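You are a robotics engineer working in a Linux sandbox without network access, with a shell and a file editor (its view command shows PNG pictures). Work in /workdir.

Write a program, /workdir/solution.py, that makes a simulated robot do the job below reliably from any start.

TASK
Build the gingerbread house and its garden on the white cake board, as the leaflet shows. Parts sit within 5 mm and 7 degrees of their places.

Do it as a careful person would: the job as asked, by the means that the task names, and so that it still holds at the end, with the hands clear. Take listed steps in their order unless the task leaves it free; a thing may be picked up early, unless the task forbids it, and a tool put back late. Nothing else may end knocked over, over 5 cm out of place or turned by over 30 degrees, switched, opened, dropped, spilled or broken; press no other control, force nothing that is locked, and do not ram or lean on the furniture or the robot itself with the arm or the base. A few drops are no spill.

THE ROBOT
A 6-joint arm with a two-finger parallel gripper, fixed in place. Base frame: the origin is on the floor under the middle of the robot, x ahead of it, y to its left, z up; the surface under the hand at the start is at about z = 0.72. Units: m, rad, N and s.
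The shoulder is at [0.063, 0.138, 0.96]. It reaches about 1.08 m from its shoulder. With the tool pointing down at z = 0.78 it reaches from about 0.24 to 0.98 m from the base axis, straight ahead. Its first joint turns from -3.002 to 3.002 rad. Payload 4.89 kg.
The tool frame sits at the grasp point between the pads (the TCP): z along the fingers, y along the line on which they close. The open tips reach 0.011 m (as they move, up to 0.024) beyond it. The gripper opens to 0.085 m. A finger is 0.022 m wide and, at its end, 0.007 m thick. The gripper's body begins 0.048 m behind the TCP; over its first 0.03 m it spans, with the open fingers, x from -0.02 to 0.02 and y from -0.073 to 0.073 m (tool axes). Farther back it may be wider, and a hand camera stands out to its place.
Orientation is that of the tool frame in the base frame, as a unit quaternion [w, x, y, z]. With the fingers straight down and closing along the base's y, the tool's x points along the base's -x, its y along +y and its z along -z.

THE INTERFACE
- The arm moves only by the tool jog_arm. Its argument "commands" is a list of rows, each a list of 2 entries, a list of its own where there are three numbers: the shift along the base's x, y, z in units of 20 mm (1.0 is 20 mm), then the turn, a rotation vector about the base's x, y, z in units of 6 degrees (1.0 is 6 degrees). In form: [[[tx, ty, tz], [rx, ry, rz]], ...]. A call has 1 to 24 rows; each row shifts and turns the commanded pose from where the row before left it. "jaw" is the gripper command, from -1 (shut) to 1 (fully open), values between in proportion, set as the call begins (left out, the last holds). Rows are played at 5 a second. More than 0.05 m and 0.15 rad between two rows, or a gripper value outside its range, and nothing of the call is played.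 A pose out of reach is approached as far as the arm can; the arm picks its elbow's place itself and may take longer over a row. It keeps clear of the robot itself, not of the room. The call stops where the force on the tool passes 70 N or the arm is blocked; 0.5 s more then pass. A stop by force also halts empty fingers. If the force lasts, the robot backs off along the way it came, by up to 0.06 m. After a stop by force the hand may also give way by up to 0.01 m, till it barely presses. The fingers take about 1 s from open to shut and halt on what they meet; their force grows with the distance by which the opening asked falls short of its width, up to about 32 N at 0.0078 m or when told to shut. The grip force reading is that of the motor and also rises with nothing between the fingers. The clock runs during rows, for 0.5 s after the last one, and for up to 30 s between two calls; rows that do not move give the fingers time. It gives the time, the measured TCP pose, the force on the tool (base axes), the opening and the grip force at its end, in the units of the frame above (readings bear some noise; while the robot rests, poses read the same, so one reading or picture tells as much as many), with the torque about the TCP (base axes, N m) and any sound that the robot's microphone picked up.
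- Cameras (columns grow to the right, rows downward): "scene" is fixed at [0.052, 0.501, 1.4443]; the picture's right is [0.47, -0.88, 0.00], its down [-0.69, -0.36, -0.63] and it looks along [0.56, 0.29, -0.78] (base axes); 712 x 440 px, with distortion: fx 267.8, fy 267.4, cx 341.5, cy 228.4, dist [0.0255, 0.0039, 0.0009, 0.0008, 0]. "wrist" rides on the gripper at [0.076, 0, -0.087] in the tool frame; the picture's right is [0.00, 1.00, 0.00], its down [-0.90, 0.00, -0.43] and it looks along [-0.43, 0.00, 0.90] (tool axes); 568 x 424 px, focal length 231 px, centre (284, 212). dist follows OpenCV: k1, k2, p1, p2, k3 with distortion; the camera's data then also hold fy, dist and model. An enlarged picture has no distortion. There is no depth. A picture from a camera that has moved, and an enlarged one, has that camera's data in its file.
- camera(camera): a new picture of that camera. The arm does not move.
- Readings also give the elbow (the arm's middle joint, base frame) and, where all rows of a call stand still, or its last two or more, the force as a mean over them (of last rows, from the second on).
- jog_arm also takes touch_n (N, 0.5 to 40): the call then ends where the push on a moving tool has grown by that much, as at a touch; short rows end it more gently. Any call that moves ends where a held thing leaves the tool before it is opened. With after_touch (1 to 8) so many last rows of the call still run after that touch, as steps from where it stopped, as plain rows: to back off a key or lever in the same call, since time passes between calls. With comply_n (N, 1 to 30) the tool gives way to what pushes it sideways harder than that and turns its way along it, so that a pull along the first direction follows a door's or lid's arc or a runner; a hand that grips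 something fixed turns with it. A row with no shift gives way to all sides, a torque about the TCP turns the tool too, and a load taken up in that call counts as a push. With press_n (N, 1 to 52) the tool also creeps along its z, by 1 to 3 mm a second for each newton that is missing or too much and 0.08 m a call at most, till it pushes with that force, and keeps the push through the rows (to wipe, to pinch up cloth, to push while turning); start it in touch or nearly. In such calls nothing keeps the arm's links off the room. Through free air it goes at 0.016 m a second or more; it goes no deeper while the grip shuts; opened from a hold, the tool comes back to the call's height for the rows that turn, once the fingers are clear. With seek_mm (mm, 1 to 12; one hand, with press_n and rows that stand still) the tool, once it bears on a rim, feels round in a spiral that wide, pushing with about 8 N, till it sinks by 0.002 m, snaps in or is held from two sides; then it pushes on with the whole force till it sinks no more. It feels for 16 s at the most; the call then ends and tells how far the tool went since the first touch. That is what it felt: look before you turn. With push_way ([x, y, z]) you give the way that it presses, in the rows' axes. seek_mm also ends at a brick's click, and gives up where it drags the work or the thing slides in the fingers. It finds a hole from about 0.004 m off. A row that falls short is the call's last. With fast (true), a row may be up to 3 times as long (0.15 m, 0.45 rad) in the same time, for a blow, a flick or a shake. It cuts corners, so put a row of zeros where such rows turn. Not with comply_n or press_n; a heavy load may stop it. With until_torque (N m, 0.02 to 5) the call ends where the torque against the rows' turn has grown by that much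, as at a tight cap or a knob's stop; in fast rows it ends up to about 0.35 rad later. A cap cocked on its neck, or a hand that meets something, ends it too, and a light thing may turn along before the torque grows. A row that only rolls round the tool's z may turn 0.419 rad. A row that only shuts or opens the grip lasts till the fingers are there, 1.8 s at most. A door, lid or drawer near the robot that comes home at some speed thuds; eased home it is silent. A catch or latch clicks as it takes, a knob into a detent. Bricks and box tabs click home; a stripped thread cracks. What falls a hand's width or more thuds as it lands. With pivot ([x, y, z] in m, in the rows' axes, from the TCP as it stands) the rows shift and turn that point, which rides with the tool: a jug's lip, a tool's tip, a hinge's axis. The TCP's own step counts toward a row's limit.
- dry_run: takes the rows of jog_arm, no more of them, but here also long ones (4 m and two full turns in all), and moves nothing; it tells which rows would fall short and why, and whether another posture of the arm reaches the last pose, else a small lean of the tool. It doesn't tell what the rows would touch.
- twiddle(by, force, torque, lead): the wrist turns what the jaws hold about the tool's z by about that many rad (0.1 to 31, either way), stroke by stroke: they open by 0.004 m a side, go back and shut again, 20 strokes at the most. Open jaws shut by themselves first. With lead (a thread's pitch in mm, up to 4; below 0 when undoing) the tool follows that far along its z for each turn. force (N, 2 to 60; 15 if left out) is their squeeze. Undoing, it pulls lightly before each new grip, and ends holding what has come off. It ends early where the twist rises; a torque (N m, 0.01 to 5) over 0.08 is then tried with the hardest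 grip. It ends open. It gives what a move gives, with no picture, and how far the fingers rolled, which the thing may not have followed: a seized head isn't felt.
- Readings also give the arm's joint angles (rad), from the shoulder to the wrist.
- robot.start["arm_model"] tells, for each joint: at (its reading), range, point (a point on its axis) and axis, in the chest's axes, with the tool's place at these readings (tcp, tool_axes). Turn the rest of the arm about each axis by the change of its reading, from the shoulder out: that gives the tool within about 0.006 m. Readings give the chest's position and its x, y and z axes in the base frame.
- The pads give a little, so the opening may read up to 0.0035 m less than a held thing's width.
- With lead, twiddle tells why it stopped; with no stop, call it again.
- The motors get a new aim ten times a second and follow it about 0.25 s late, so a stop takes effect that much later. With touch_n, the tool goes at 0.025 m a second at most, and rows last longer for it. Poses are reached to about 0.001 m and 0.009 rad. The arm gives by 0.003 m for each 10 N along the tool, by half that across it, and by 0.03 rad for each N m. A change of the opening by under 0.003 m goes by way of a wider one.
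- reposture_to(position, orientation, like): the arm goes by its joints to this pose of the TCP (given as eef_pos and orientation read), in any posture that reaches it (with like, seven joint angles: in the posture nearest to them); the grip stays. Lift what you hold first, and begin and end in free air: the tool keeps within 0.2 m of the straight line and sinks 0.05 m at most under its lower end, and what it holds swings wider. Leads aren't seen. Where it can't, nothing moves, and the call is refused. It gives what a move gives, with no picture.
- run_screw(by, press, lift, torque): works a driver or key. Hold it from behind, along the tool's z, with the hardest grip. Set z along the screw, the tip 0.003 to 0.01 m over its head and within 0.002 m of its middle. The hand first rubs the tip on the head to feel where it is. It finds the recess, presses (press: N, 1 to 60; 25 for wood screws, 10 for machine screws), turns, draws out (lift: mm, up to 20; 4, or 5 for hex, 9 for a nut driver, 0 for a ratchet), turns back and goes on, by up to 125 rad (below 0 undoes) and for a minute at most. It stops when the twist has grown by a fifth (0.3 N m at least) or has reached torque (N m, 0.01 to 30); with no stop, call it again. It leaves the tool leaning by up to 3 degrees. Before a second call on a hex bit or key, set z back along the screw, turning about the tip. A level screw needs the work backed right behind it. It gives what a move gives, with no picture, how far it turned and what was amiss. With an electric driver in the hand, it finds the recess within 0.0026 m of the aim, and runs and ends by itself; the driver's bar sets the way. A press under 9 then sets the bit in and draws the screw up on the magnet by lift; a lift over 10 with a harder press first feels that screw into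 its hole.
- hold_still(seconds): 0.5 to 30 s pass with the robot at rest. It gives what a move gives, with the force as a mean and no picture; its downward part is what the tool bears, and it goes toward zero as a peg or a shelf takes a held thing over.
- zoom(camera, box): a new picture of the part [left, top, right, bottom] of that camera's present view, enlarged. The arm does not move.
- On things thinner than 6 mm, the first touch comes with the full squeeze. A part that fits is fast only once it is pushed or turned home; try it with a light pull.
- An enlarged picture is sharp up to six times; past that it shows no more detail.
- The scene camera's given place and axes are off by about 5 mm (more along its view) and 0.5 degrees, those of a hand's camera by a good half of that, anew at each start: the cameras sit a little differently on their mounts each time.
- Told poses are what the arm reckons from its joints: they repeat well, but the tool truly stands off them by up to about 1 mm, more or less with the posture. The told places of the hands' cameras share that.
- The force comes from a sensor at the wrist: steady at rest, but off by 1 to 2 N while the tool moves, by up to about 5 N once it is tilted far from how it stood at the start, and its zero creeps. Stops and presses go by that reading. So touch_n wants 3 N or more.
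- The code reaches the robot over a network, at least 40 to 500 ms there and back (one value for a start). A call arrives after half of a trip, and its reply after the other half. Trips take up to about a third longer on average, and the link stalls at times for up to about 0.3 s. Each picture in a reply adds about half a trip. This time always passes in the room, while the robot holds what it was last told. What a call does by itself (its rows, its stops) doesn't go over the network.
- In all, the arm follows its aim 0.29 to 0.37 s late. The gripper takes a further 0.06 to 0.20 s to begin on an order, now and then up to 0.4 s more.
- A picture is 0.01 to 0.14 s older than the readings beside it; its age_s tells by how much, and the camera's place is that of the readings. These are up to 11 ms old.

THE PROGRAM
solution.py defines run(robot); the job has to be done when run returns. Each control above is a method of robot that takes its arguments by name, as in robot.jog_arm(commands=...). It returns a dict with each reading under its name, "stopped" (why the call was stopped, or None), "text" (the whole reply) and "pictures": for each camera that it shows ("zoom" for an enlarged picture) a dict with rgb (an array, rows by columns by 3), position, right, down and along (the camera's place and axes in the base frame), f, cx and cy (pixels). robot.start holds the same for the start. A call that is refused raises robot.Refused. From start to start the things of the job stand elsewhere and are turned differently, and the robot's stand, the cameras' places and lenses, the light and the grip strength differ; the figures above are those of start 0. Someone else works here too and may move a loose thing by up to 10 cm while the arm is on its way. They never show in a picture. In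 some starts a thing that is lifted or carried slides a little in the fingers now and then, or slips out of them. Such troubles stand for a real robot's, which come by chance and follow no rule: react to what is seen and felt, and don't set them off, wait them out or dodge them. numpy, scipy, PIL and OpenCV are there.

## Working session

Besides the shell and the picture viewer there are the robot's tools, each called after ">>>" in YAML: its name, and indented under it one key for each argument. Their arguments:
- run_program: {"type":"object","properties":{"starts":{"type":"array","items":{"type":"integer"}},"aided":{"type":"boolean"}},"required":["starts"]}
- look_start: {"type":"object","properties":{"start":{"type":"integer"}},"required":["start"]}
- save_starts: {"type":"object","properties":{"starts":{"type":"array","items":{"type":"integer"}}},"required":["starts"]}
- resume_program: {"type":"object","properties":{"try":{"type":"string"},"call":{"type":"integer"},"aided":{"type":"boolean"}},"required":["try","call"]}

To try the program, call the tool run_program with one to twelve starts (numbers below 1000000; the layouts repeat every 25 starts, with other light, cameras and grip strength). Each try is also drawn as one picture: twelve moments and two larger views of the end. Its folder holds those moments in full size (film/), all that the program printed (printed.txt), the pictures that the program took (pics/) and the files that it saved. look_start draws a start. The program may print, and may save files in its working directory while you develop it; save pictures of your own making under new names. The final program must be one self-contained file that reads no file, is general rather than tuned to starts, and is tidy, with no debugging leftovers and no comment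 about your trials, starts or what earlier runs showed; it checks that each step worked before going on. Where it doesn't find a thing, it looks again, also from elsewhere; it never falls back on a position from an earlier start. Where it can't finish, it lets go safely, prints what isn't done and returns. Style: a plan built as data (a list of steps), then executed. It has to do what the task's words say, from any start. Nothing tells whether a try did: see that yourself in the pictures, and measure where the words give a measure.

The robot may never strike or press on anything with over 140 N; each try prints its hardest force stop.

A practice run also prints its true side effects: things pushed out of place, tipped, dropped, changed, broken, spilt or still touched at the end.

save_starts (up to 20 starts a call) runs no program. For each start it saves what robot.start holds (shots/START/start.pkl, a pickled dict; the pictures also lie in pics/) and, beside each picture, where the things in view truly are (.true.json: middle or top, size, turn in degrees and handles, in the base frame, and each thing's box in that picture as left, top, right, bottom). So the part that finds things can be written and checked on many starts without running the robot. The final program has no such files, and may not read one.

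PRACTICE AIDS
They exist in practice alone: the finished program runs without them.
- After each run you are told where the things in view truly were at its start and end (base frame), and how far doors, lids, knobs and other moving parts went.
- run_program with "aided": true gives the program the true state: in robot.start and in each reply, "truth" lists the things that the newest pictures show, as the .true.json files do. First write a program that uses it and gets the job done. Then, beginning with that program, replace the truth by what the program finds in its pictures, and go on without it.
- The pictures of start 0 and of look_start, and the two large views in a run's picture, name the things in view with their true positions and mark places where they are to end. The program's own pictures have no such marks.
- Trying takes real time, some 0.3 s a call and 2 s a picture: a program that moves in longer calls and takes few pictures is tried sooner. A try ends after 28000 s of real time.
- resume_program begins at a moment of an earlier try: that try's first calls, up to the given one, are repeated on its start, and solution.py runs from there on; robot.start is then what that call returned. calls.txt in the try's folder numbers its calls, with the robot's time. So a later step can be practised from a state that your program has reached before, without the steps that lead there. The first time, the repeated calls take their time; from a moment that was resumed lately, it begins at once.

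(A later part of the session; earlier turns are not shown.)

>>> run_program:
  starts: [651,652,654,662,663,665,666,668,670,671,673,674]

```text
start 651: the program ran to its end; ended at 1469 s after 777 calls; force stops 0; side effects: none; picture: runs/032_start651/film.png
truly, at the start (base frame, m): slotted cake board middle [0.431, 0.495, 0.729], turned -45.0 degrees; gingerbread gable middle [0.203, 0.748, 0.781], turned -46.0 degrees; gingerbread wall middle [0.14, 0.706, 0.759], turned -46.0 degrees; gingerbread roof middle [0.571, 0.317, 0.738], turned -60.0 degrees; gingerbread fence middle [0.096, 0.658, 0.751], turned -46.0 degrees; tree biscuit foot middle [0.3, 0.647, 0.762], turned -46.0 degrees; tree biscuit tip middle [0.636, 0.41, 0.766], turned -45.0 degrees; pink lollipop middle [0.567, 0.053, 0.72], turned 152.0 degrees; gingerbread gable middle [0.257, 0.8, 0.781], turned -46.0 degrees; gingerbread wall middle [0.222, 0.619, 0.759], turned -46.0 degrees; gingerbread roof middle [0.799, 0.161, 0.734], turned 22.0 degrees; gingerbread fence middle [0.172, 0.578, 0.751], turned -46.0 degrees; tree biscuit foot middle [0.354, 0.699, 0.762], turned -46.0 degrees; tree biscuit tip middle [0.694, 0.352, 0.766], turned -45.0 degrees; pink lollipop middle [0.825, 0.276, 0.727], turned -23.0 degrees; gingerbread chimney middle [0.742, 0.034, 0.741], turned -16.0 degrees
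truly, at the end (base frame, m): slotted cake board middle [0.431, 0.495, 0.729], turned -45.0 degrees; gingerbread gable middle [0.487, 0.551, 0.777], turned 135.0 degrees; gingerbread wall middle [0.49, 0.487, 0.755], turned 45.0 degrees; gingerbread roof middle [0.432, 0.546, 0.813], turned -45.0 degrees; gingerbread fence middle [0.426, 0.37, 0.747], turned 135.0 degrees; tree biscuit foot middle [0.335, 0.549, 0.759], turned -45.0 degrees; tree biscuit tip middle [0.335, 0.549, 0.776], turned 45.0 degrees; pink lollipop middle [0.405, 0.627, 0.761], turned 163.0 degrees; gingerbread gable middle [0.424, 0.488, 0.778], turned 135.0 degrees; gingerbread roof middle [0.481, 0.495, 0.813], turned -45.0 degrees; gingerbread fence middle [0.306, 0.49, 0.747], turned -45.0 degrees; tree biscuit foot middle [0.485, 0.399, 0.759], turned 135.0 degrees; tree biscuit tip middle [0.485, 0.399, 0.776], turned 45.0 degrees; pink lollipop middle [0.564, 0.47, 0.761], turned 89.0 degrees; gingerbread chimney middle [0.457, 0.521, 0.848], turned -45.0 degrees; red gumdrop middle [0.381, 0.476, 0.743], turned -4.0 degrees
The house and its garden are built.

start 652: the program ran to its end; ended at 1745 s after 829 calls; force stops 0; side effects: none; picture: runs/032_start652/film.png
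truly, at the start (base frame, m): slotted cake board middle [0.405, 0.479, 0.729], turned -50.0 degrees; gingerbread gable middle [0.146, 0.732, 0.781], turned -39.0 degrees; gingerbread wall middle [0.089, 0.682, 0.759], turned -39.0 degrees; gingerbread roof middle [0.551, 0.269, 0.738], turned -45.0 degrees; gingerbread fence middle [0.052, 0.628, 0.751], turned -39.0 degrees; tree biscuit foot middle [0.255, 0.644, 0.762], turned -39.0 degrees; tree biscuit tip middle [0.601, 0.375, 0.766], turned -45.0 degrees; pink lollipop middle [0.539, 0.082, 0.732], turned -160.0 degrees; gingerbread gable middle [0.193, 0.79, 0.781], turned -39.0 degrees; gingerbread wall middle [0.183, 0.606, 0.759], turned -39.0 degrees; gingerbread roof middle [0.771, 0.324, 0.735], turned -100.0 degrees; gingerbread fence middle [0.138, 0.559, 0.751], turned -39.0 degrees; tree biscuit foot middle [0.302, 0.703, 0.762], turned -39.0 degrees; tree biscuit tip middle [0.659, 0.317, 0.766], turned -45.0 degrees; pink lollipop middle [0.695, 0.408, 0.727], turned -22.0 degrees; gingerbread chimney middle [0.749, 0.08, 0.741], turned -45.0 degrees
truly, at the end (base frame, m): slotted cake board middle [0.405, 0.479, 0.729], turned -50.0 degrees; gingerbread gable middle [0.465, 0.53, 0.777], turned -50.0 degrees; gingerbread wall middle [0.462, 0.466, 0.755], turned 40.0 degrees; gingerbread roof middle [0.409, 0.528, 0.813], turned -49.0 degrees; gingerbread fence middle [0.39, 0.354, 0.747], turned 130.0 degrees; tree biscuit foot middle [0.313, 0.54, 0.759], turned -50.0 degrees; tree biscuit tip middle [0.313, 0.54, 0.776], turned 40.0 degrees; gingerbread gable middle [0.398, 0.473, 0.778], turned -50.0 degrees; gingerbread roof middle [0.455, 0.475, 0.813], turned 130.0 degrees;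 gingerbread fence middle [0.28, 0.484, 0.747], turned -50.0 degrees; tree biscuit foot middle [0.451, 0.379, 0.759], turned 130.0 degrees; tree biscuit tip middle [0.451, 0.379, 0.776], turned 40.0 degrees; pink lollipop middle [0.535, 0.445, 0.761], turned 122.0 degrees; gingerbread chimney middle [0.432, 0.502, 0.848], turned 131.0 degrees; red gumdrop middle [0.353, 0.463, 0.743], turned -5.0 degrees; yellow gumdrop middle [0.381, 0.43, 0.743], turned 164.0 degrees
The house and its garden are built.

start 654: the program ran to its end; ended at 1090 s after 574 calls; force stops 0; side effects: none; picture: runs/032_start654/film.png
truly, at the start (base frame, m): slotted cake board middle [0.537, 0.53, 0.729], turned -45.0 degrees; gingerbread gable middle [0.311, 0.787, 0.781], turned -49.0 degrees; gingerbread wall middle [0.246, 0.748, 0.759], turned -49.0 degrees; gingerbread roof middle [0.682, 0.356, 0.738], turned 153.0 degrees; gingerbread fence middle [0.201, 0.701, 0.751], turned -49.0 degrees; tree biscuit foot middle [0.403, 0.682, 0.762], turned -49.0 degrees; tree biscuit tip middle [0.742, 0.445, 0.766], turned -45.0 degrees; pink lollipop middle [0.746, 0.149, 0.732], turned 30.0 degrees; gingerbread gable middle [0.368, 0.836, 0.781], turned -49.0 degrees; gingerbread wall middle [0.325, 0.657, 0.759], turned -49.0 degrees; gingerbread roof middle [0.855, 0.197, 0.736], turned -138.0 degrees; gingerbread fence middle [0.273, 0.618, 0.751], turned -49.0 degrees; tree biscuit foot middle [0.46, 0.731, 0.762], turned -49.0 degrees; tree biscuit tip middle [0.8, 0.387, 0.766], turned -45.0 degrees; pink lollipop middle [0.728, 0.066, 0.727], turned 58.0 degrees; gingerbread chimney middle [0.977, 0.319, 0.741], turned -47.0 degrees
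truly, at the end (base frame, m): slotted cake board middle [0.537, 0.53, 0.729], turned -45.0 degrees; gingerbread gable middle [0.593, 0.585, 0.777], turned 135.0 degrees; gingerbread wall middle [0.596, 0.522, 0.755], turned 45.0 degrees; gingerbread roof middle [0.538, 0.581, 0.813], turned -45.0 degrees; gingerbread fence middle [0.533, 0.405, 0.747], turned 135.0 degrees; tree biscuit foot middle [0.441, 0.584, 0.759], turned -45.0 degrees; tree biscuit tip middle [0.441, 0.584, 0.776], turned 45.0 degrees; pink lollipop middle [0.669, 0.502, 0.761], turned 125.0 degrees; gingerbread gable middle [0.532, 0.525, 0.777], turned 135.0 degrees; gingerbread roof middle [0.588, 0.531, 0.813], turned 135.0 degrees; gingerbread fence middle [0.412, 0.526, 0.747], turned 135.0 degrees; tree biscuit foot middle [0.591, 0.434, 0.759], turned 135.0 degrees; tree biscuit tip middle [0.592, 0.434, 0.776], turned 45.0 degrees; pink lollipop middle [0.51, 0.665, 0.761], turned 165.0 degrees; gingerbread chimney middle [0.563, 0.555, 0.848], turned -45.0 degrees; red gumdrop middle [0.486, 0.51, 0.743], turned 24.0 degrees
The house and its garden are built.

start 662: the program ran to its end; ended at 1309 s after 624 calls; force stops 0; side effects: none; picture: runs/032_start662/film.png
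truly, at the start (base frame, m): slotted cake board middle [0.451, 0.439, 0.729], turned 27.0 degrees; gingerbread gable middle [0.233, 0.708, 0.781], turned -45.0 degrees; gingerbread wall middle [0.171, 0.665, 0.759], turned -45.0 degrees; gingerbread roof middle [0.634, 0.277, 0.738], turned -70.0 degrees; gingerbread fence middle [0.128, 0.615, 0.751], turned -45.0 degrees; tree biscuit foot middle [0.332, 0.609, 0.762], turned -45.0 degrees; tree biscuit tip middle [0.672, 0.375, 0.766], turned -45.0 degrees; pink lollipop middle [0.595, 0.116, 0.732], turned -80.0 degrees; gingerbread gable middle [0.286, 0.761, 0.781], turned -45.0 degrees; gingerbread wall middle [0.255, 0.579, 0.759], turned -45.0 degrees; gingerbread roof middle [0.701, 0.19, 0.738], turned -45.0 degrees; gingerbread fence middle [0.205, 0.537, 0.751], turned -45.0 degrees; tree biscuit foot middle [0.385, 0.661, 0.762], turned -45.0 degrees; tree biscuit tip middle [0.73, 0.317, 0.766], turned -45.0 degrees; pink lollipop middle [0.882, 0.21, 0.727], turned 169.0 degrees; gingerbread chimney middle [0.917, 0.172, 0.741], turned -103.0 degrees
truly, at the end (base frame, m): slotted cake board middle [0.451, 0.439, 0.729], turned 27.0 degrees; gingerbread gable middle [0.415, 0.51, 0.778], turned -153.0 degrees; gingerbread roof middle [0.404, 0.454, 0.813], turned -153.0 degrees; gingerbread fence middle [0.569, 0.397, 0.747], turned -153.0 degrees; tree biscuit foot middle [0.371, 0.364, 0.759], turned -153.0 degrees; tree biscuit tip middle [0.371, 0.364, 0.776], turned 117.0 degrees; pink lollipop middle [0.319, 0.455, 0.761], turned 60.0 degrees; gingerbread gable middle [0.456, 0.43, 0.778], turned -153.0 degrees; gingerbread wall middle [0.394, 0.449, 0.755], turned -63.0 degrees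; gingerbread roof middle [0.467, 0.486, 0.813], turned -153.0 degrees; gingerbread fence middle [0.418, 0.318, 0.747], turned -153.0 degrees; tree biscuit foot middle [0.559, 0.461, 0.759], turned -153.0 degrees; tree biscuit tip middle [0.56, 0.461, 0.776], turned 117.0 degrees; pink lollipop middle [0.518, 0.555, 0.761], turned 80.0 degrees; gingerbread chimney middle [0.435, 0.47, 0.848], turned 27.0 degrees; red gumdrop middle [0.455, 0.385, 0.743], turned 147.0 degrees
The house and its garden are built.

start 663: the program ran to its end; ended at 1033 s after 539 calls; force stops 0; side effects: none; picture: runs/032_start663/film.png
truly, at the start (base frame, m): slotted cake board middle [0.502, 0.495, 0.729], turned -45.0 degrees; gingerbread gable middle [0.252, 0.759, 0.781], turned -43.0 degrees; gingerbread wall middle [0.191, 0.713, 0.759], turned -43.0 degrees; gingerbread roof middle [0.681, 0.322, 0.738], turned 138.0 degrees; gingerbread fence middle [0.15, 0.663, 0.751], turned -43.0 degrees; tree biscuit foot middle [0.353, 0.663, 0.762], turned -43.0 degrees; tree biscuit tip middle [0.707, 0.41, 0.766], turned -45.0 degrees; pink lollipop middle [0.965, 0.265, 0.727], turned -101.0 degrees; gingerbread gable middle [0.303, 0.813, 0.781], turned -43.0 degrees; gingerbread wall middle [0.278, 0.631, 0.759], turned -43.0 degrees; gingerbread roof middle [0.626, 0.182, 0.738], turned -118.0 degrees; gingerbread fence middle [0.23, 0.587, 0.751], turned -43.0 degrees; tree biscuit foot middle [0.405, 0.717, 0.762], turned -43.0 degrees; tree biscuit tip middle [0.765, 0.352, 0.766], turned -45.0 degrees; pink lollipop middle [0.715, 0.448, 0.731], turned -172.0 degrees; gingerbread chimney middle [0.853, 0.115, 0.741], turned 104.0 degrees
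truly, at the end (base frame, m): slotted cake board middle [0.502, 0.495, 0.729], turned -45.0 degrees; gingerbread gable middle [0.557, 0.55, 0.777], turned 135.0 degrees; gingerbread wall middle [0.56, 0.486, 0.755], turned 45.0 degrees; gingerbread roof middle [0.551, 0.495, 0.813], turned 135.0 degrees; gingerbread fence middle [0.497, 0.37, 0.747], turned 135.0 degrees; tree biscuit foot middle [0.405, 0.549, 0.759], turned -45.0 degrees; tree biscuit tip middle [0.405, 0.549, 0.776], turned 45.0 degrees; pink lollipop middle [0.634, 0.468, 0.761], turned 125.0 degrees; gingerbread gable middle [0.495, 0.488, 0.778], turned 135.0 degrees; gingerbread wall middle [0.494, 0.553, 0.755], turned -135.0 degrees; gingerbread roof middle [0.502, 0.545, 0.813], turned -45.0 degrees; gingerbread fence middle [0.377, 0.49, 0.747], turned 135.0 degrees; tree biscuit foot middle [0.556, 0.399, 0.759], turned 135.0 degrees; tree biscuit tip middle [0.555, 0.399, 0.776], turned 45.0 degrees; pink lollipop middle [0.476, 0.627, 0.761], turned 144.0 degrees; gingerbread chimney middle [0.527, 0.52, 0.848], turned 135.0 degrees
The house and its garden are built.

start 665: the program ran to its end; ended at 1050 s after 561 calls; force stops 0; side effects: none; picture: runs/032_start665/film.png
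truly, at the start (base frame, m): slotted cake board middle [0.537, 0.399, 0.729], turned -46.0 degrees; gingerbread gable middle [0.299, 0.641, 0.781], turned -45.0 degrees; gingerbread wall middle [0.237, 0.598, 0.759], turned -45.0 degrees; gingerbread roof middle [0.668, 0.206, 0.738], turned 30.0 degrees; gingerbread fence middle [0.194, 0.548, 0.751], turned -45.0 degrees; tree biscuit foot middle [0.398, 0.542, 0.762], turned -45.0 degrees; tree biscuit tip middle [0.742, 0.304, 0.766], turned -45.0 degrees; pink lollipop middle [0.888, 0.108, 0.727], turned -23.0 degrees; gingerbread gable middle [0.352, 0.694, 0.781], turned -45.0 degrees; gingerbread wall middle [0.322, 0.513, 0.759], turned -45.0 degrees; gingerbread roof middle [0.791, -0.065, 0.729], turned -140.0 degrees; gingerbread fence middle [0.272, 0.47, 0.751], turned -45.0 degrees; tree biscuit foot middle [0.451, 0.595, 0.762], turned -45.0 degrees; tree biscuit tip middle [0.8, 0.246, 0.766], turned -45.0 degrees; pink lollipop middle [0.836, 0.322, 0.727], turned 30.0 degrees; gingerbread chimney middle [0.946, 0.109, 0.741], turned -164.0 degrees
truly, at the end (base frame, m): slotted cake board middle [0.537, 0.399, 0.729], turned -46.0 degrees; gingerbread gable middle [0.593, 0.454, 0.777], turned 134.0 degrees; gingerbread wall middle [0.594, 0.39, 0.755], turned 44.0 degrees; gingerbread roof middle [0.537, 0.448, 0.813], turned 134.0 degrees; gingerbread fence middle [0.53, 0.274, 0.747], turned 134.0 degrees; tree biscuit foot middle [0.441, 0.455, 0.759], turned 134.0 degrees; tree biscuit tip middle [0.441, 0.455, 0.776], turned 44.0 degrees; pink lollipop middle [0.513, 0.532, 0.761], turned 144.0 degrees; gingerbread gable middle [0.529, 0.392, 0.778], turned 134.0 degrees; gingerbread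 roof middle [0.586, 0.398, 0.813], turned 134.0 degrees; gingerbread fence middle [0.411, 0.396, 0.747], turned 134.0 degrees; tree biscuit foot middle [0.589, 0.302, 0.759], turned 134.0 degrees; tree biscuit tip middle [0.589, 0.302, 0.776], turned 44.0 degrees; pink lollipop middle [0.67, 0.373, 0.761], turned 124.0 degrees; gingerbread chimney middle [0.561, 0.423, 0.848], turned 134.0 degrees; red gumdrop middle [0.485, 0.38, 0.743], turned -148.0 degrees
The house and its garden are built.

start 666: the program ran to its end; ended at 1225 s after 603 calls; force stops 0; side effects: none; picture: runs/032_start666/film.png
truly, at the start (base frame, m): slotted cake board middle [0.338, 0.463, 0.729], turned -46.0 degrees; gingerbread gable middle [0.09, 0.73, 0.781], turned -41.0 degrees; gingerbread wall middle [0.031, 0.681, 0.759], turned -41.0 degrees; gingerbread roof middle [0.531, 0.235, 0.738], turned 138.0 degrees; gingerbread fence middle [-0.007, 0.629, 0.751], turned -41.0 degrees; tree biscuit foot middle [0.196, 0.638, 0.762], turned -41.0 degrees; tree biscuit tip middle [0.53, 0.375, 0.766], turned -45.0 degrees; pink lollipop middle [0.669, 0.114, 0.727], turned 8.0 degrees; gingerbread gable middle [0.139, 0.787, 0.781], turned -41.0 degrees; gingerbread wall middle [0.122, 0.603, 0.759], turned -41.0 degrees; gingerbread roof middle [0.785, 0.304, 0.729], turned 172.0 degrees; gingerbread fence middle [0.076, 0.557, 0.751], turned -41.0 degrees; tree biscuit foot middle [0.245, 0.695, 0.762], turned -41.0 degrees; tree biscuit tip middle [0.588, 0.317, 0.766], turned -45.0 degrees; pink lollipop middle [0.626, 0.382, 0.727], turned 158.0 degrees; gingerbread chimney middle [0.258, 0.297, 0.741], turned -122.0 degrees
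truly, at the end (base frame, m): slotted cake board middle [0.338, 0.463, 0.729], turned -46.0 degrees; gingerbread gable middle [0.394, 0.517, 0.777], turned -46.0 degrees; gingerbread wall middle [0.395, 0.453, 0.755], turned 44.0 degrees; gingerbread roof middle [0.338, 0.513, 0.813], turned -46.0 degrees; gingerbread fence middle [0.33, 0.338, 0.747], turned 134.0 degrees; tree biscuit foot middle [0.243, 0.519, 0.759], turned -46.0 degrees; tree biscuit tip middle [0.243, 0.519, 0.776], turned 43.0 degrees; pink lollipop middle [0.313, 0.595, 0.761], turned 143.0 degrees; gingerbread gable middle [0.33, 0.456, 0.778], turned -46.0 degrees; gingerbread roof middle [0.387, 0.461, 0.813], turned 134.0 degrees; gingerbread fence middle [0.212, 0.461, 0.747], turned -46.0 degrees; tree biscuit foot middle [0.39, 0.366, 0.759], turned 134.0 degrees; tree biscuit tip middle [0.39, 0.366, 0.776], turned 44.0 degrees; pink lollipop middle [0.471, 0.437, 0.761], turned -172.0 degrees; gingerbread chimney middle [0.362, 0.487, 0.848], turned -46.0 degrees; red gumdrop middle [0.286, 0.444, 0.743], turned 146.0 degrees
The house and its garden are built.

start 668: the program ran to its end; ended at 1304 s after 684 calls; force stops 0; side effects: none; picture: runs/032_start668/film.png
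truly, at the start (base frame, m): slotted cake board middle [0.453, 0.441, 0.729], turned 29.0 degrees; gingerbread gable middle [0.24, 0.719, 0.781], turned -47.0 degrees; gingerbread wall middle [0.176, 0.678, 0.759], turned -47.0 degrees; gingerbread roof middle [0.636, 0.253, 0.738], turned -125.0 degrees; gingerbread fence middle [0.133, 0.629, 0.751], turned -47.0 degrees; tree biscuit foot middle [0.336, 0.617, 0.762], turned -47.0 degrees; tree biscuit tip middle [0.672, 0.375, 0.766], turned -45.0 degrees; pink lollipop middle [0.664, 0.016, 0.727], turned -5.0 degrees; gingerbread gable middle [0.295, 0.771, 0.781], turned -47.0 degrees; gingerbread wall middle [0.259, 0.59, 0.759], turned -47.0 degrees; gingerbread roof middle [0.76, 0.175, 0.738], turned 127.0 degrees; gingerbread fence middle [0.208, 0.549, 0.751], turned -47.0 degrees; tree biscuit foot middle [0.391, 0.669, 0.762], turned -47.0 degrees; tree biscuit tip middle [0.73, 0.317, 0.766], turned -45.0 degrees; pink lollipop middle [0.872, 0.182, 0.727], turned 19.0 degrees; gingerbread chimney middle [0.5, 0.148, 0.731], turned 142.0 degrees
truly, at the end (base frame, m): slotted cake board middle [0.453, 0.441, 0.729], turned 29.0 degrees; gingerbread gable middle [0.414, 0.51, 0.778], turned -151.0 degrees; gingerbread roof middle [0.405, 0.454, 0.813], turned -151.0 degrees; gingerbread fence middle [0.573, 0.402, 0.747], turned -150.0 degrees; tree biscuit foot middle [0.376, 0.362, 0.759], turned -150.0 degrees; tree biscuit tip middle [0.376, 0.363, 0.776], turned 120.0 degrees; pink lollipop middle [0.322, 0.451, 0.761], turned 86.0 degrees; gingerbread gable middle [0.457, 0.433, 0.777], turned -151.0 degrees; gingerbread wall middle [0.395, 0.448, 0.755], turned -60.0 degrees; gingerbread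 roof middle [0.467, 0.488, 0.813], turned -151.0 degrees; gingerbread fence middle [0.424, 0.318, 0.747], turned -150.0 degrees; tree biscuit foot middle [0.56, 0.467, 0.759], turned -150.0 degrees; tree biscuit tip middle [0.561, 0.467, 0.776], turned 120.0 degrees; pink lollipop middle [0.513, 0.561, 0.761], turned 67.0 degrees; gingerbread chimney middle [0.435, 0.473, 0.848], turned 29.0 degrees; red gumdrop middle [0.458, 0.387, 0.743], turned -69.0 degrees
The house and its garden are built.

start 670: the program ran to its end; ended at 2269 s after 1154 calls; force stops 0; side effects: none; picture: runs/032_start670/film.png
truly, at the start (base frame, m): slotted cake board middle [0.434, 0.463, 0.729], turned 48.0 degrees; gingerbread gable middle [0.193, 0.747, 0.781], turned -45.0 degrees; gingerbread wall middle [0.131, 0.704, 0.759], turned -45.0 degrees; gingerbread roof middle [0.581, 0.322, 0.738], turned -59.0 degrees; gingerbread fence middle [0.088, 0.654, 0.751], turned -45.0 degrees; tree biscuit foot middle [0.292, 0.648, 0.762], turned -45.0 degrees; tree biscuit tip middle [0.636, 0.41, 0.766], turned -45.0 degrees; pink lollipop middle [0.772, 0.405, 0.727], turned -148.0 degrees; gingerbread gable middle [0.246, 0.8, 0.781], turned -45.0 degrees; gingerbread wall middle [0.216, 0.619, 0.759], turned -45.0 degrees; gingerbread roof middle [0.808, 0.136, 0.729], turned -46.0 degrees; gingerbread fence middle [0.166, 0.576, 0.751], turned -45.0 degrees; tree biscuit foot middle [0.345, 0.701, 0.762], turned -45.0 degrees; tree biscuit tip middle [0.694, 0.352, 0.766], turned -45.0 degrees; pink lollipop middle [0.818, 0.248, 0.727], turned 141.0 degrees; gingerbread chimney middle [0.491, 0.183, 0.741], turned 127.0 degrees
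truly, at the end (base frame, m): slotted cake board middle [0.434, 0.463, 0.729], turned 48.0 degrees; gingerbread gable middle [0.374, 0.517, 0.778], turned -132.0 degrees; gingerbread roof middle [0.384, 0.461, 0.813], turned -132.0 degrees; gingerbread fence middle [0.559, 0.464, 0.747], turned -132.0 degrees; tree biscuit foot middle [0.385, 0.364, 0.759], turned -132.0 degrees; tree biscuit tip middle [0.386, 0.364, 0.776], turned -42.0 degrees; pink lollipop middle [0.454, 0.597, 0.761], turned -123.0 degrees; gingerbread gable middle [0.442, 0.456, 0.778], turned -132.0 degrees; gingerbread roof middle [0.432, 0.513, 0.813], turned 48.0 degrees; gingerbread fence middle [0.445, 0.339, 0.747], turned -132.0 degrees; tree biscuit foot middle [0.317, 0.729, 0.749], turned 135.0 degrees; tree biscuit tip middle [0.694, 0.352, 0.766], turned -45.0 degrees; pink lollipop middle [0.302, 0.429, 0.761], turned 106.0 degrees; gingerbread chimney middle [0.407, 0.487, 0.848], turned -132.0 degrees; orange gumdrop middle [0.484, 0.388, 0.743], turned -103.0 degrees; purple gumdrop middle [0.514, 0.421, 0.743], turned -100.0 degrees
Not done: right tree foot (no part for it can be found and reached).
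Not done: right tree tip (what it rests on is not there).

start 671: the program ran to its end; ended at 1282 s after 536 calls; force stops 0; side effects: none; picture: runs/032_start671/film.png
truly, at the start (base frame, m): slotted cake board middle [0.553, 0.461, 0.729], turned -40.0 degrees; gingerbread gable middle [0.294, 0.73, 0.781], turned -42.0 degrees; gingerbread wall middle [0.234, 0.683, 0.759], turned -42.0 degrees; gingerbread roof middle [0.716, 0.301, 0.738], turned -128.0 degrees; gingerbread fence middle [0.194, 0.632, 0.751], turned -42.0 degrees; tree biscuit foot middle [0.398, 0.636, 0.762], turned -42.0 degrees; tree biscuit tip middle [0.752, 0.364, 0.766], turned -45.0 degrees; pink lollipop middle [0.727, -0.032, 0.722], turned 158.0 degrees; gingerbread gable middle [0.345, 0.786, 0.781], turned -42.0 degrees; gingerbread wall middle [0.323, 0.603, 0.759], turned -42.0 degrees; gingerbread roof middle [0.909, 0.118, 0.734], turned 82.0 degrees; gingerbread fence middle [0.276, 0.558, 0.751], turned -42.0 degrees; tree biscuit foot middle [0.448, 0.692, 0.762], turned -42.0 degrees; tree biscuit tip middle [0.809, 0.305, 0.766], turned -45.0 degrees; pink lollipop middle [0.657, 0.14, 0.736], turned 50.0 degrees; gingerbread chimney middle [0.858, 0.336, 0.741], turned 85.0 degrees
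truly, at the end (base frame, m): slotted cake board middle [0.553, 0.461, 0.729], turned -40.0 degrees; gingerbread gable middle [0.603, 0.521, 0.777], turned 140.0 degrees; gingerbread roof middle [0.548, 0.51, 0.813], turned -40.0 degrees; gingerbread fence middle [0.559, 0.335, 0.747], turned 140.0 degrees; tree biscuit foot middle [0.452, 0.506, 0.759], turned 140.0 degrees; tree biscuit tip middle [0.452, 0.506, 0.776], turned 50.0 degrees; pink lollipop middle [0.687, 0.446, 0.761], turned 131.0 degrees; gingerbread gable middle [0.548, 0.455, 0.777], turned 140.0 degrees; gingerbread wall middle [0.54, 0.518, 0.755], turned -130.0 degrees; gingerbread roof middle [0.602, 0.465, 0.813], turned 140.0 degrees; gingerbread fence middle [0.428, 0.445, 0.747], turned 140.0 degrees; tree biscuit foot middle [0.615, 0.37, 0.759], turned 140.0 degrees; tree biscuit tip middle [0.614, 0.37, 0.776], turned 50.0 degrees; pink lollipop middle [0.515, 0.59, 0.761], turned 121.0 degrees; gingerbread chimney middle [0.575, 0.488, 0.848], turned -40.0 degrees; red gumdrop middle [0.504, 0.437, 0.743], turned -48.0 degrees
The house and its garden are built.

start 673: the program ran to its end; ended at 1493 s after 728 calls; force stops 0; side effects: none; picture: runs/032_start673/film.png
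truly, at the start (base frame, m): slotted cake board middle [0.515, 0.446, 0.729], turned -48.0 degrees; gingerbread gable middle [0.309, 0.731, 0.781], turned -43.0 degrees; gingerbread wall middle [0.249, 0.684, 0.759], turned -43.0 degrees; gingerbread roof middle [0.812, 0.139, 0.738], turned -52.0 degrees; gingerbread fence middle [0.209, 0.633, 0.751], turned -43.0 degrees; tree biscuit foot middle [0.413, 0.636, 0.762], turned -43.0 degrees; tree biscuit tip middle [0.735, 0.369, 0.766], turned -45.0 degrees; pink lollipop middle [0.884, 0.12, 0.727], turned 14.0 degrees; gingerbread gable middle [0.36, 0.786, 0.781], turned -43.0 degrees; gingerbread wall middle [0.337, 0.603, 0.759], turned -43.0 degrees; gingerbread roof middle [0.91, 0.323, 0.734], turned -103.0 degrees; gingerbread fence middle [0.29, 0.559, 0.751], turned -43.0 degrees; tree biscuit foot middle [0.463, 0.691, 0.762], turned -43.0 degrees; tree biscuit tip middle [0.793, 0.311, 0.766], turned -45.0 degrees; pink lollipop middle [0.94, 0.155, 0.727], turned -15.0 degrees; gingerbread chimney middle [0.607, 0.236, 0.75], turned -125.0 degrees
truly, at the end (base frame, m): slotted cake board middle [0.515, 0.446, 0.729], turned -48.0 degrees; gingerbread gable middle [0.573, 0.498, 0.777], turned 132.0 degrees; gingerbread wall middle [0.573, 0.434, 0.755], turned 42.0 degrees; gingerbread roof middle [0.518, 0.495, 0.813], turned -48.0 degrees; gingerbread fence middle [0.504, 0.321, 0.747], turned 132.0 degrees; tree biscuit foot middle [0.422, 0.504, 0.759], turned 132.0 degrees; tree biscuit tip middle [0.422, 0.504, 0.776], turned 42.0 degrees; pink lollipop middle [0.496, 0.578, 0.761], turned 123.0 degrees; gingerbread gable middle [0.509, 0.44, 0.777], turned 132.0 degrees; gingerbread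 roof middle [0.565, 0.442, 0.813], turned 132.0 degrees; gingerbread fence middle [0.39, 0.447, 0.747], turned 132.0 degrees; tree biscuit foot middle [0.564, 0.347, 0.759], turned 132.0 degrees; tree biscuit tip middle [0.564, 0.346, 0.776], turned 42.0 degrees; pink lollipop middle [0.648, 0.414, 0.761], turned 122.0 degrees; gingerbread chimney middle [0.541, 0.469, 0.848], turned 132.0 degrees; red gumdrop middle [0.463, 0.428, 0.743], turned 121.0 degrees
The house and its garden are built.

start 674: the program ran to its end; ended at 1130 s after 573 calls; force stops 0; side effects: none; picture: runs/032_start674/film.png
truly, at the start (base frame, m): slotted cake board middle [0.419, 0.496, 0.729], turned -48.0 degrees; gingerbread gable middle [0.198, 0.769, 0.781], turned -44.0 degrees; gingerbread wall middle [0.137, 0.724, 0.759], turned -44.0 degrees; gingerbread roof middle [0.571, 0.316, 0.738], turned 20.0 degrees; gingerbread fence middle [0.095, 0.673, 0.751], turned -44.0 degrees; tree biscuit foot middle [0.299, 0.673, 0.762], turned -44.0 degrees; tree biscuit tip middle [0.636, 0.41, 0.766], turned -45.0 degrees; pink lollipop middle [0.814, 0.249, 0.727], turned 116.0 degrees; gingerbread gable middle [0.249, 0.824, 0.781], turned -44.0 degrees; gingerbread wall middle [0.224, 0.641, 0.759], turned -44.0 degrees; gingerbread roof middle [0.687, 0.209, 0.738], turned 66.0 degrees; gingerbread fence middle [0.175, 0.598, 0.751], turned -44.0 degrees; tree biscuit foot middle [0.351, 0.727, 0.762], turned -44.0 degrees; tree biscuit tip middle [0.694, 0.352, 0.766], turned -45.0 degrees; pink lollipop middle [0.71, 0.434, 0.727], turned 5.0 degrees; gingerbread chimney middle [0.654, 0.115, 0.75], turned 29.0 degrees
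truly, at the end (base frame, m): slotted cake board middle [0.419, 0.496, 0.729], turned -48.0 degrees; gingerbread gable middle [0.477, 0.549, 0.777], turned 132.0 degrees; gingerbread wall middle [0.476, 0.485, 0.755], turned 42.0 degrees; gingerbread roof middle [0.422, 0.547, 0.813], turned 132.0 degrees; gingerbread fence middle [0.407, 0.372, 0.747], turned 132.0 degrees; tree biscuit foot middle [0.326, 0.556, 0.759], turned -48.0 degrees; tree biscuit tip middle [0.326, 0.556, 0.776], turned 42.0 degrees; pink lollipop middle [0.549, 0.463, 0.761], turned 140.0 degrees; gingerbread gable middle [0.411, 0.49, 0.778], turned 132.0 degrees; gingerbread roof middle [0.469, 0.494, 0.813], turned -48.0 degrees; gingerbread fence middle [0.294, 0.499, 0.747], turned -48.0 degrees; tree biscuit foot middle [0.467, 0.398, 0.759], turned 132.0 degrees; tree biscuit tip middle [0.467, 0.398, 0.776], turned 42.0 degrees; pink lollipop middle [0.401, 0.631, 0.761], turned 87.0 degrees; gingerbread chimney middle [0.446, 0.521, 0.848], turned -48.0 degrees; red gumdrop middle [0.367, 0.48, 0.743], turned -105.0 degrees
The house and its garden are built.
```

```bash
cd /workdir/dev; python3 st.py 032 | cut -c1-230
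```

```text
651 c81 back gable 0>0 L94(-0.0 0.1 5.1|0.0 0.0 0.1) @2.5 T 0.7/0.1
651 c108 front gable 0>0 L121(-0.4 0.1 10.8|0.0 11.4 0.0) steerT X22.1 X18.7 @14.0 X14.0 @13.2 X13.2 @12.5 X12.5 @12.4 X12.4 @12.2 X12.2 X12.0 @11.6 X11.6 TR: its part would not go into its place PB @1.4
651 c207 front gable TR: its part was not where it had been
651 c403 R lol 1>2P L418(-0.6 0.2 -0.5|0.0 -8.2 -0.1) @1.7
651 c450 L foot 0>0 L462(0.1 0.3 0.0|-0.0 -0.0 0.1) @12.4 @12.7 @12.2 @0.3 T 0.5/0.2
651 c487 R foot 0>0 L500(-0.2 0.2 -0.0|-0.0 -0.0 0.1) @12.3 @12.2 @-0.1 T 0.5/0.1
651 c696 L fence 0>0 L708(0.1 -0.0 14.7|0.0 0.0 -0.1) @16.1 X16.1 @16.0 X16.0 @15.7 X15.7 @15.6 X15.6 @0.6 T 0.5/0.1
651 c752 R fence 0>0 L765(-0.1 0.2 5.4|-0.0 -0.6 0.1) @2.0 T 0.6/0.4
651 smooth 15 END c777 t1469 real 1803
652 c141 L wall 10>10 L153(-0.7 0.1 18.3|-0.0 0.3 0.1) @2.6 T 0.4/0.3
652 c196 L roof 20>20 TR: its part was not under the hand
652 c202 L roof TR: its part was not where it had been
652 c209 L roof 20>20 TR: stopped in row 8: the held thing left t
652 c228 L roof 20>20 TR: stopped in row 5: the held thing left t
652 c267 R roof 17>20 L280(0.9 -0.1 5.1|-0.1 -0.2 0.8) @0.5 T 0.4/0.3
652 c289 chimney 1>0 L302(-0.1 -0.0 -0.0|0.0 0.3 -0.0) steerT X10.9 steerT X12.2 TR: its part would not go into its place PB steerT X12.2
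652 c608 purple gumdrop 11>10 L622(0.0 0.0 0.0|0.0 0.0 0.0) @5.5 @1.4 T 0.7/0.2
652 c642 L fence 0>0 L654(-0.1 -0.2 0.0|0.0 -0.0 0.1) @14.8 X14.8 @3.0 T 0.4/0.2
652 c676 R fence 0>0 L689(0.0 -0.4 12.9|0.0 -0.3 0.0) @17.3 X17.3 @17.3 X17.3 @17.5 X17.5 @16.3 X16.3 @16.0 X16.0 @16.0 X16.0 @5.6 X5.6 @9.7 X9.7 @15.9 X15.9 TR: its part would not go into its place PB @-0.1
652 c775 R fence 0>0 TR: stopped in row 1: the held thing left t
652 c795 R fence 0>0 L808(-0.1 -0.3 0.0|0.0 -0.0 0.1) @15.2 X15.2 @0.8 T 0.5/0.1
652 smooth 16 END c829 t1745 real 2028
654 c211 L lol 6>12P L227(-0.5 -0.0 0.4|-0.2 19.6 0.6) @0.2
654 c265 R lol 9>2P L279(0.0 -0.1 0.0|0.2 -8.7 -0.6) @1.0
654 c463 orange gumdrop 1>0 L477(0.2 -0.0 0.1|-0.0 0.0 -0.0) @3.1 @-0.5 T 0.7/0.2
654 smooth 18 END c574 t1090 real 1336
662 c113 R wall 10>10 L126(-1.1 -0.4 -0.0|-0.0 -0.0 0.1) X14.9 @15.5 X15.5 @15.0 X15.0 @0.9 T 0.9/0.3
662 c339 L foot 0>0 L351(-2.3 -0.2 3.9|-0.0 -0.3 0.0) @7.8 @8.0 @-3.0 T 0.7/0.1
662 c373 R foot 0>0 L385(-2.7 -0.1 3.9|-0.0 0.3 -0.1) @-3.4 T 0.7/0.1
662 c526 purple gumdrop 2>0 TR: its part was not under the hand
662 c534 purple gumdrop TR: its part was not where it had been
662 smooth 18 END c624 t1309 real 1569
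663 c32 back gable 0>0 L45(-0.0 0.3 10.8|0.1 10.5 -0.6) @2.0 T 0.5/0.1
663 smooth 19 END c539 t1032 real 1305
665 c91 L wall 10>10 L103(-0.2 -0.3 -0.0|0.0 0.0 -0.1) @4.7 X4.7 @1.7 T 1.0/0.3
665 c130 R wall 10>10 L142(-0.6 -0.3 6.3|-0.0 1.5 -0.1) @1.4 T 0.8/0.2
665 c227 L lol 41>40 L243(-0.1 -0.1 0.1|9.3 -2.1 -8.1) @-0.8 T 0.9/0.2
665 c287 L foot 0>0 L300(-0.3 -0.4 -0.0|0.0 0.0 -0.1) @12.1 @0.4 T 0.5/0.1
665 c321 R foot 0>0 L334(-0.1 -0.2 0.0|0.0 -0.0 -0.1) @12.4 @5.7 T 0.4/0.1
665 smooth 14 END c561 t1050 real 1390
666 c143 L roof 20>20 L156(0.7 0.2 3.6|-0.3 0.6 -0.7) @0.2 T 0.5/1.3
666 c167 R roof 20>20 L179(-0.6 0.1 4.3|-0.2 -3.5 -0.7) @-0.1 T 0.9/0.4
666 c277 R lol 43>40 L293(-0.2 0.1 -0.2|-0.2 -0.3 0.1) @11.9 @0.0 T 3.4/0.5
666 c329 R foot 0>0 L342(0.6 0.1 0.0|0.0 0.0 0.1) @13.0 @12.8 @12.8 @0.7 T 0.2/0.1
666 c526 L fence 0>0 L538(0.5 0.2 0.0|0.0 0.0 0.1) X14.7 @-0.1 T 0.7/0.1
666 c560 R fence 0>0 L573(0.3 0.2 -0.0|-0.0 0.0 0.1) X15.0 @15.0 X15.0 @0.3 T 0.4/0.1
666 smooth 15 END c603 t1225 real 1558
668 c82 L wall 10>10 L94(-0.4 0.8 3.6|0.0 0.0 0.0) @1.5 T 1.1/0.4
668 c109 R wall 10>10 L122(0.4 0.9 0.1|0.0 0.0 -0.3) @51.8 X51.8 X11.8 X12.5 @1.5 T 1.2/0.2
668 c197 R roof 20>21 L209(-0.5 0.5 5.1|1.0 1.5 2.2) @0.6 T 0.6/0.4
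668 c240 chimney 50>40 L256(0.2 0.2 -0.5|0.0 -4.1 -0.0) @2.3 T 2.9/1.3
668 c264 L lol 25>40 L280(-0.6 0.5 -0.1|0.4 13.8 -0.5) @12.6 @13.0 @13.1 @0.1 T 4.4/0.1
668 c359 L foot 0>0 L371(0.2 0.6 7.5|-0.0 -0.0 0.2) @11.6 @-0.4 T 0.5/0.1
668 c409 L tip 10>10 L422(0.1 0.8 0.0|-0.0 -0.0 0.1) @35.3 @6.3 @6.2 @6.3 @6.4 @6.2 @6.2 @6.2 @6.3 @6.2 @6.3 @6.1 @6.2 @6.1 X8.6 @5.0 T 1.2/0.1
668 smooth 14 END c684 t1304 real 1717
670 c113 R wall 10>10 L126(0.5 0.2 0.0|-0.0 0.0 0.0) @52.4 X52.4 @52.3 X52.3 @51.3 X51.3 @49.5 X49.5 @48.5 X48.5 steerT X56.6 @45.3 X45.3 @36.6 X36.6 @28.0 X28.0 TR: its part would not go into its place PB X-5.0
670 c201 R wall TR: its part was not where it had been
670 c308 L lol 11>19P L322(0.3 0.3 0.9|0.1 6.8 -0.9) @0.2
670 c408 R foot 0>0 L420(0.8 -0.3 0.0|0.0 0.0 -0.0) @9.9 @10.0 @9.6 @9.7 @9.5 @9.9 @9.0 @13.5 @9.0 @9.5 @9.0 @12.4 @12.3 X14.2 @8.5 @9.1 @8.4 @8.8 @8.8 @10.7 @8.0 @10.8 @10.7 @9.4 @11.2 @11.2 @11.1 X12.9 TR: its part would not go 
670 c564 R foot TR: its part was not where it had been
670 c650 R foot F 0.1/0.0 TR: no part for it can be found and reached
670 c809 R foot TR: no part for it can be found and reached
670 c884 R foot TR: no part for it can be found and reached
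670 c1011 yellow gumdrop 9>10 TR: its part was not under the hand
670 c1019 yellow gumdrop TR: its part was not where it had been
670 smooth 17 FAILED right tree foot no part for it can be found and reached FAILED right tree tip what it rests on is not there END c1154 t2269 real 2536
671 c111 R wall 10>10 L123(0.0 0.1 0.0|-0.0 0.0 0.1) @51.9 X51.9 @1.0 T 1.0/0.2
671 c211 L lol 32>30 L228(-0.3 0.2 -0.1|0.7 18.2 -0.6) @0.2 T 0.3/0.2
671 c435 purple gumdrop 1>0 TR: its part was not under the hand
671 c443 purple gumdrop TR: its part was not where it had been
671 smooth 17 END c536 t1281 real 1498
673 c258 R lol 0>2P L273(0.5 -0.3 -0.2|0.4 -7.2 -1.3) @0.6
673 c277 R lol 43>40 L293(0.4 -0.1 0.3|-0.1 -0.2 0.0) @0.4 F 1.0/0.2
673 c390 L foot 0>0 L403(-0.7 -0.3 0.0|-0.0 -0.0 -0.1) @12.6 @12.3 @12.7 @13.0 @0.5 T 0.5/0.1
673 c637 L fence 0>0 L650(-0.8 -0.3 0.0|0.0 -0.0 -0.2) @15.8 X15.8 @1.3 T 0.6/0.1
673 c674 R fence 0>0 L687(-0.9 -0.3 0.0|-0.0 -0.0 -0.1) @15.8 X15.8 @16.1 X16.1 @15.4 X15.4 @1.0 T 0.7/0.1
673 smooth 18 END c728 t1492 real 1787
674 c32 back gable 0>0 L45(0.7 0.8 -0.0|0.0 -0.0 -0.3) X15.4 @0.7 T 0.6/0.2
674 c92 L wall 10>10 L104(0.4 0.3 0.0|-0.0 0.0 0.0) @46.3 X46.3 @1.2 T 0.9/0.2
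674 c223 L lol 9>8P L238(0.8 0.2 0.2|0.0 5.7 -0.0) @0.6
674 smooth 18 END c573 t1130 real 1403
```

```bash
cd /workdir/runs/032_start670; ls; ls film
```

```text
calls.txt
events.pkl
film
film.png
log.txt
pics
printed.txt
solution.py
00_0s.png
01_52s.png
02_128s.png
03_209s.png
04_326s.png
05_508s.png
06_783s.png
07_965s.png
08_1191s.png
09_1467s.png
10_1903s.png
11_2269s.png
```

```bash
cd /workdir/runs/032_start670; awk '/^STEP right wall/,/^STEP left roof/' log.txt | cut -c1-190 | head -90
```

```text
STEP right wall c113 t237 real 332
   refit c115 wall merit 0.93 fill 1.00 n 90/93 moved [-0.17, 0.42, 0.15] [0.0, 0.2, -0.0]
   plan cpu 1.5 from [131.0, 705.0, 759.0] up 1.00 lean 10>10 cost 0.32 hold [-2.7, 0.0, 61.2] [180.0, -10.0, 0.0] 
   refit c119 wall merit 0.94 fill 1.00 n 149/155 moved [-0.41, -0.51, 0.02] [-0.0, 0.0, -0.2]
      c122 t256 follow 1 {'jaw': 4.5} z 789.5 F [0.1, 0.2, 0.3] open 6.0 sq 7.5 
   load c126 share 1.00 n 44 grip pt [0.5, 0.19, 0.02] turn(tool) [-0.0, 0.0, 0.0] foot(world) [-0.25, 0.47, 0.06]
   board c126 share 0.93 n 219 [0.06, 0.49, -0.08] [0.0, -0.0, 0.0] True
   load c128 share 1.00 n 55 grip pt [0.04, 0.04, 0.04] turn(tool) [0.0, 0.0, 0.1] foot(world) [-0.02, 0.05, -0.03]
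   board c128 share 0.86 n 120 [-0.09, -0.18, 0.14] [0.0, -0.0, 0.0] True
   steer c132 n 4 miss [0.02, -0.05, 0.1] yaw -0.08 F [-0.3, 0.4, 0.8] 
   lower c133 TOUCH at [0.3, 0.4, 52.4] F [-0.1, 0.2, 0.3] sq 7.3
   TUCK False h 52.4 F [-0.1, 0.2, 0.3]
   load c136 share 0.93 n 52 grip pt [0.08, 0.01, 0.01] turn(tool) [-0.0, 0.0, 0.1] foot(world) [-0.06, 0.06, 0.0]
   board c136 share 0.86 n 121 [0.29, -0.04, 0.08] [-0.0, -0.0, 0.0] True
   steer c141 n 5 miss [0.06, -0.49, 0.03] yaw -0.17 F [-0.3, 0.2, -0.4] 
   lower c142 TOUCH at [-0.0, -0.1, 52.3] F [-0.1, 0.5, 0.0] sq 7.0
   TUCK False h 52.3 F [-0.1, 0.5, 0.0]
   load c145 share 0.95 n 52 grip pt [0.13, 0.0, 0.02] turn(tool) [-0.0, 0.0, 0.0] foot(world) [-0.1, 0.09, 0.0]
   board c145 share 0.89 n 127 [0.1, 0.03, -0.13] [-0.0, 0.0, -0.0] True
   steer c147 n 2 miss [-0.08, -0.1, 0.27] yaw -0.21 F [-0.5, 0.4, 0.1] 
   lower c148 TOUCH at [0.0, 0.5, 51.3] F [-0.1, 0.4, 0.2] sq 6.9
   TUCK False h 51.3 F [-0.1, 0.4, 0.2]
   load c151 share 0.86 n 49 grip pt [0.01, 0.01, 0.01] turn(tool) [-0.0, 0.0, 0.1] foot(world) [-0.01, 0.0, -0.0]
   board c151 share 0.87 n 124 [-0.49, -0.22, 0.05] [0.0, -0.0, -0.0] True
   steer c156 n 5 miss [-0.44, 0.57, 0.11] yaw -0.28 F [-0.2, 0.5, -0.1] 
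   lower c157 TOUCH at [-0.4, 0.8, 49.5] F [-0.2, 0.6, 0.2] sq 6.9
   TUCK False h 49.5 F [-0.2, 0.6, 0.2]
   load c160 share 0.79 n 46 grip pt [0.0, -0.03, -0.0] turn(tool) [-0.0, 0.0, 0.1] foot(world) [-0.02, -0.02, 0.0]
   board c160 share 0.36 n 59 [0.12, 0.17, 0.06] [0.0, -0.0, 0.0] True
   steer c162 n 2 miss [0.03, 0.19, 0.15] yaw 0.13 F [-0.1, 0.4, 0.0] 
   lower c163 TOUCH at [-0.3, 0.4, 48.5] F [0.0, 0.3, 0.0] sq 7.1
   TUCK False h 48.5 F [0.0, 0.3, 0.0]
   load c166 share 0.91 n 50 grip pt [0.22, 0.02, 1.54] turn(tool) [0.0, 0.3, -0.0] foot(world) [-0.53, 0.5, -1.48]
   board c166 share 0.87 n 123 [-0.11, 0.13, -0.04] [-0.0, 0.0, -0.0] True
   steer c167 n 1 miss [-0.57, 3.69, 1.63] yaw 0.03 F [1.1, 0.5, 0.7] TOUCHED
   TUCK False h 56.6 F [1.1, 0.5, 0.7]
   load c170 share 0.85 n 53 grip pt [0.17, 0.01, 0.03] turn(tool) [-0.0, 0.0, 0.1] foot(world) [-0.13, 0.12, 0.0]
   board c170 share 0.32 n 50 [-0.01, -0.21, 0.06] [0.0, -0.0, 0.0] True
   steer c173 n 3 miss [-0.09, -0.17, -0.25] yaw 0.09 F [-0.2, 0.3, 0.1] 
   lower c174 TOUCH at [0.1, 0.3, 45.3] F [-0.3, 0.0, 0.5] sq 7.0
   TUCK False h 45.3 F [-0.3, 0.0, 0.5]
   load c177 share 0.88 n 52 grip pt [0.75, -0.08, 0.86] turn(tool) [-0.0, -2.7, -0.1] foot(world) [0.92, -0.9, -0.68]
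   board c177 share 0.36 n 55 [0.11, 0.12, 0.0] [0.0, -0.0, -0.0] True
   steer c182 n 5 miss [0.36, -0.04, -0.32] yaw 0.06 F [1.9, 2.0, 3.4] 
   lower c183 TOUCH at [-1.0, -0.0, 36.6] F [2.1, 1.3, 0.8] sq 7.4
   TUCK False h 36.6 F [2.1, 1.3, 0.8]
   load c186 share 0.68 n 36 grip pt [0.15, -0.05, 8.36] turn(tool) [0.0, -1.2, 0.0] foot(world) [-0.78, 0.66, -8.12]
   board c186 share 0.26 n 51 [-0.19, 0.1, -0.03] [0.0, 0.0, 0.0] True
   steer c188 n 2 miss [-0.15, -0.03, -0.36] yaw 0.17 F [-0.1, 1.0, -0.0] 
   lower c189 TOUCH at [-0.3, 0.3, 28.0] F [0.7, 0.9, 1.0] sq 6.9
   TUCK False h 28.0 F [0.7, 0.9, 1.0]
   TROUBLE Trouble its part would not go into its place
   PUTBACK c191
   load c194 share 0.73 n 53 grip pt [1.25, -0.26, -0.37] turn(tool) [-0.0, -3.3, -0.3] foot(world) [-0.91, 1.19, 0.8]
   steer c196 n 2 miss [0.29, -0.11, 0.12] yaw 0.10 F [0.4, 0.1, -0.4] 
   lower c197 free at [0.4, -0.7, 8.5] F [0.2, -0.3, 0.6] sq 6.7
   lower c198 free at [0.5, -0.5, -5.0] F [0.3, 0.0, 0.5] sq 7.1
   FEEL False h -5.0
STEP right wall c201 t400 real 546
   refit c204 wall merit 0.35 fill 0.84 n 42/93 moved [-1.74, 3.16, 0.08] [0.0, 0.0, 0.1]
   refit c207 wall merit 0.27 fill 0.72 n 32/75 moved [-2.0, 1.48, -0.0] [0.0, 0.0, -0.1]
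   refit c210 wall merit 0.31 fill 0.73 n 36/75 moved [-1.07, 1.77, -0.03] [0.0, -0.0, 0.1]
   search_round c214 [130.0, 704.0, 759.0] 0.13 found [('wall', [150.0, 684.0, 759.0])] leads 0
   TROUBLE Trouble its part was not where it had been
STEP right wall c214 t429 real 571
   refit c216 wall merit 0.93 fill 1.00 n 89/92 moved [0.46, 0.89, -0.38] [0.0, 0.0, -0.1]
   plan cpu 1.8 from [151.0, 685.0, 759.0] up 1.00 lean 10>10 cost 0.32 hold [-2.7, 0.0, 61.2] [180.0, -10.0, 0.0] 
   refit c220 wall merit 0.94 fill 1.00 n 104/106 moved [0.07, -0.02, -0.02] [0.5, -0.5, 0.2]
      c223 t446 follow 1 {'jaw': 4.5} z 790.3 F [0.4, 0.3, 0.4] open 6.0 sq 6.7 
   load c227 share 1.00 n 44 grip pt [0.18, 0.07, 0.03] turn(tool) [-0.0, 0.0, 0.2] foot(world) [-0.1, 0.16, -0.0]
   board c227 share 0.92 n 230 [-0.12, -0.08, -0.18] [-0.0, 0.0, -0.0] True
   load c229 share 1.00 n 57 grip pt [0.06, 0.05, 0.04] turn(tool) [0.0, 0.0, -0.0] foot(world) [-0.01, 0.09, -0.02]
   board c229 share 0.85 n 116 [0.11, -0.19, 0.15] [0.0, -0.0, -0.0] True
   steer c232 n 3 miss [0.2, -0.19, -0.51] yaw -0.09 F [0.4, 0.2, -0.3] 
   lower c233 free at [-0.5, -0.6, 17.3] F [-0.3, 0.4, 0.2] sq 7.5
   steer c235 n 2 miss [-0.19, 0.0, -0.36] yaw -0.17 F [0.1, 0.5, -0.1] 
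   lower c237 free at [-1.2, 0.1, 13.3] F [0.2, 0.1, 0.2] sq 6.8
   lower c239 TOUCH at [-0.3, 0.2, 0.9] F [0.6, -0.3, -0.2] sq 7.6
   TUCK True h 0.9 F [0.6, -0.3, -0.2]
   refit c244 wall merit 0.90 fill 1.00 n 46/47 moved [0.21, 0.23, 0.52] [-0.1, 0.1, 0.0]
   board c244 share 0.94 n 188 [-0.03, -0.03, -0.11] [-0.0, 0.0, -0.0] True
   CHECK right wall True 0.7 mm 0.1 deg merit 0.90 [47.3, 35.0, -13.4] [0.1, 0.0, 90.0]
STEP left roof c244 t494 real 647
```

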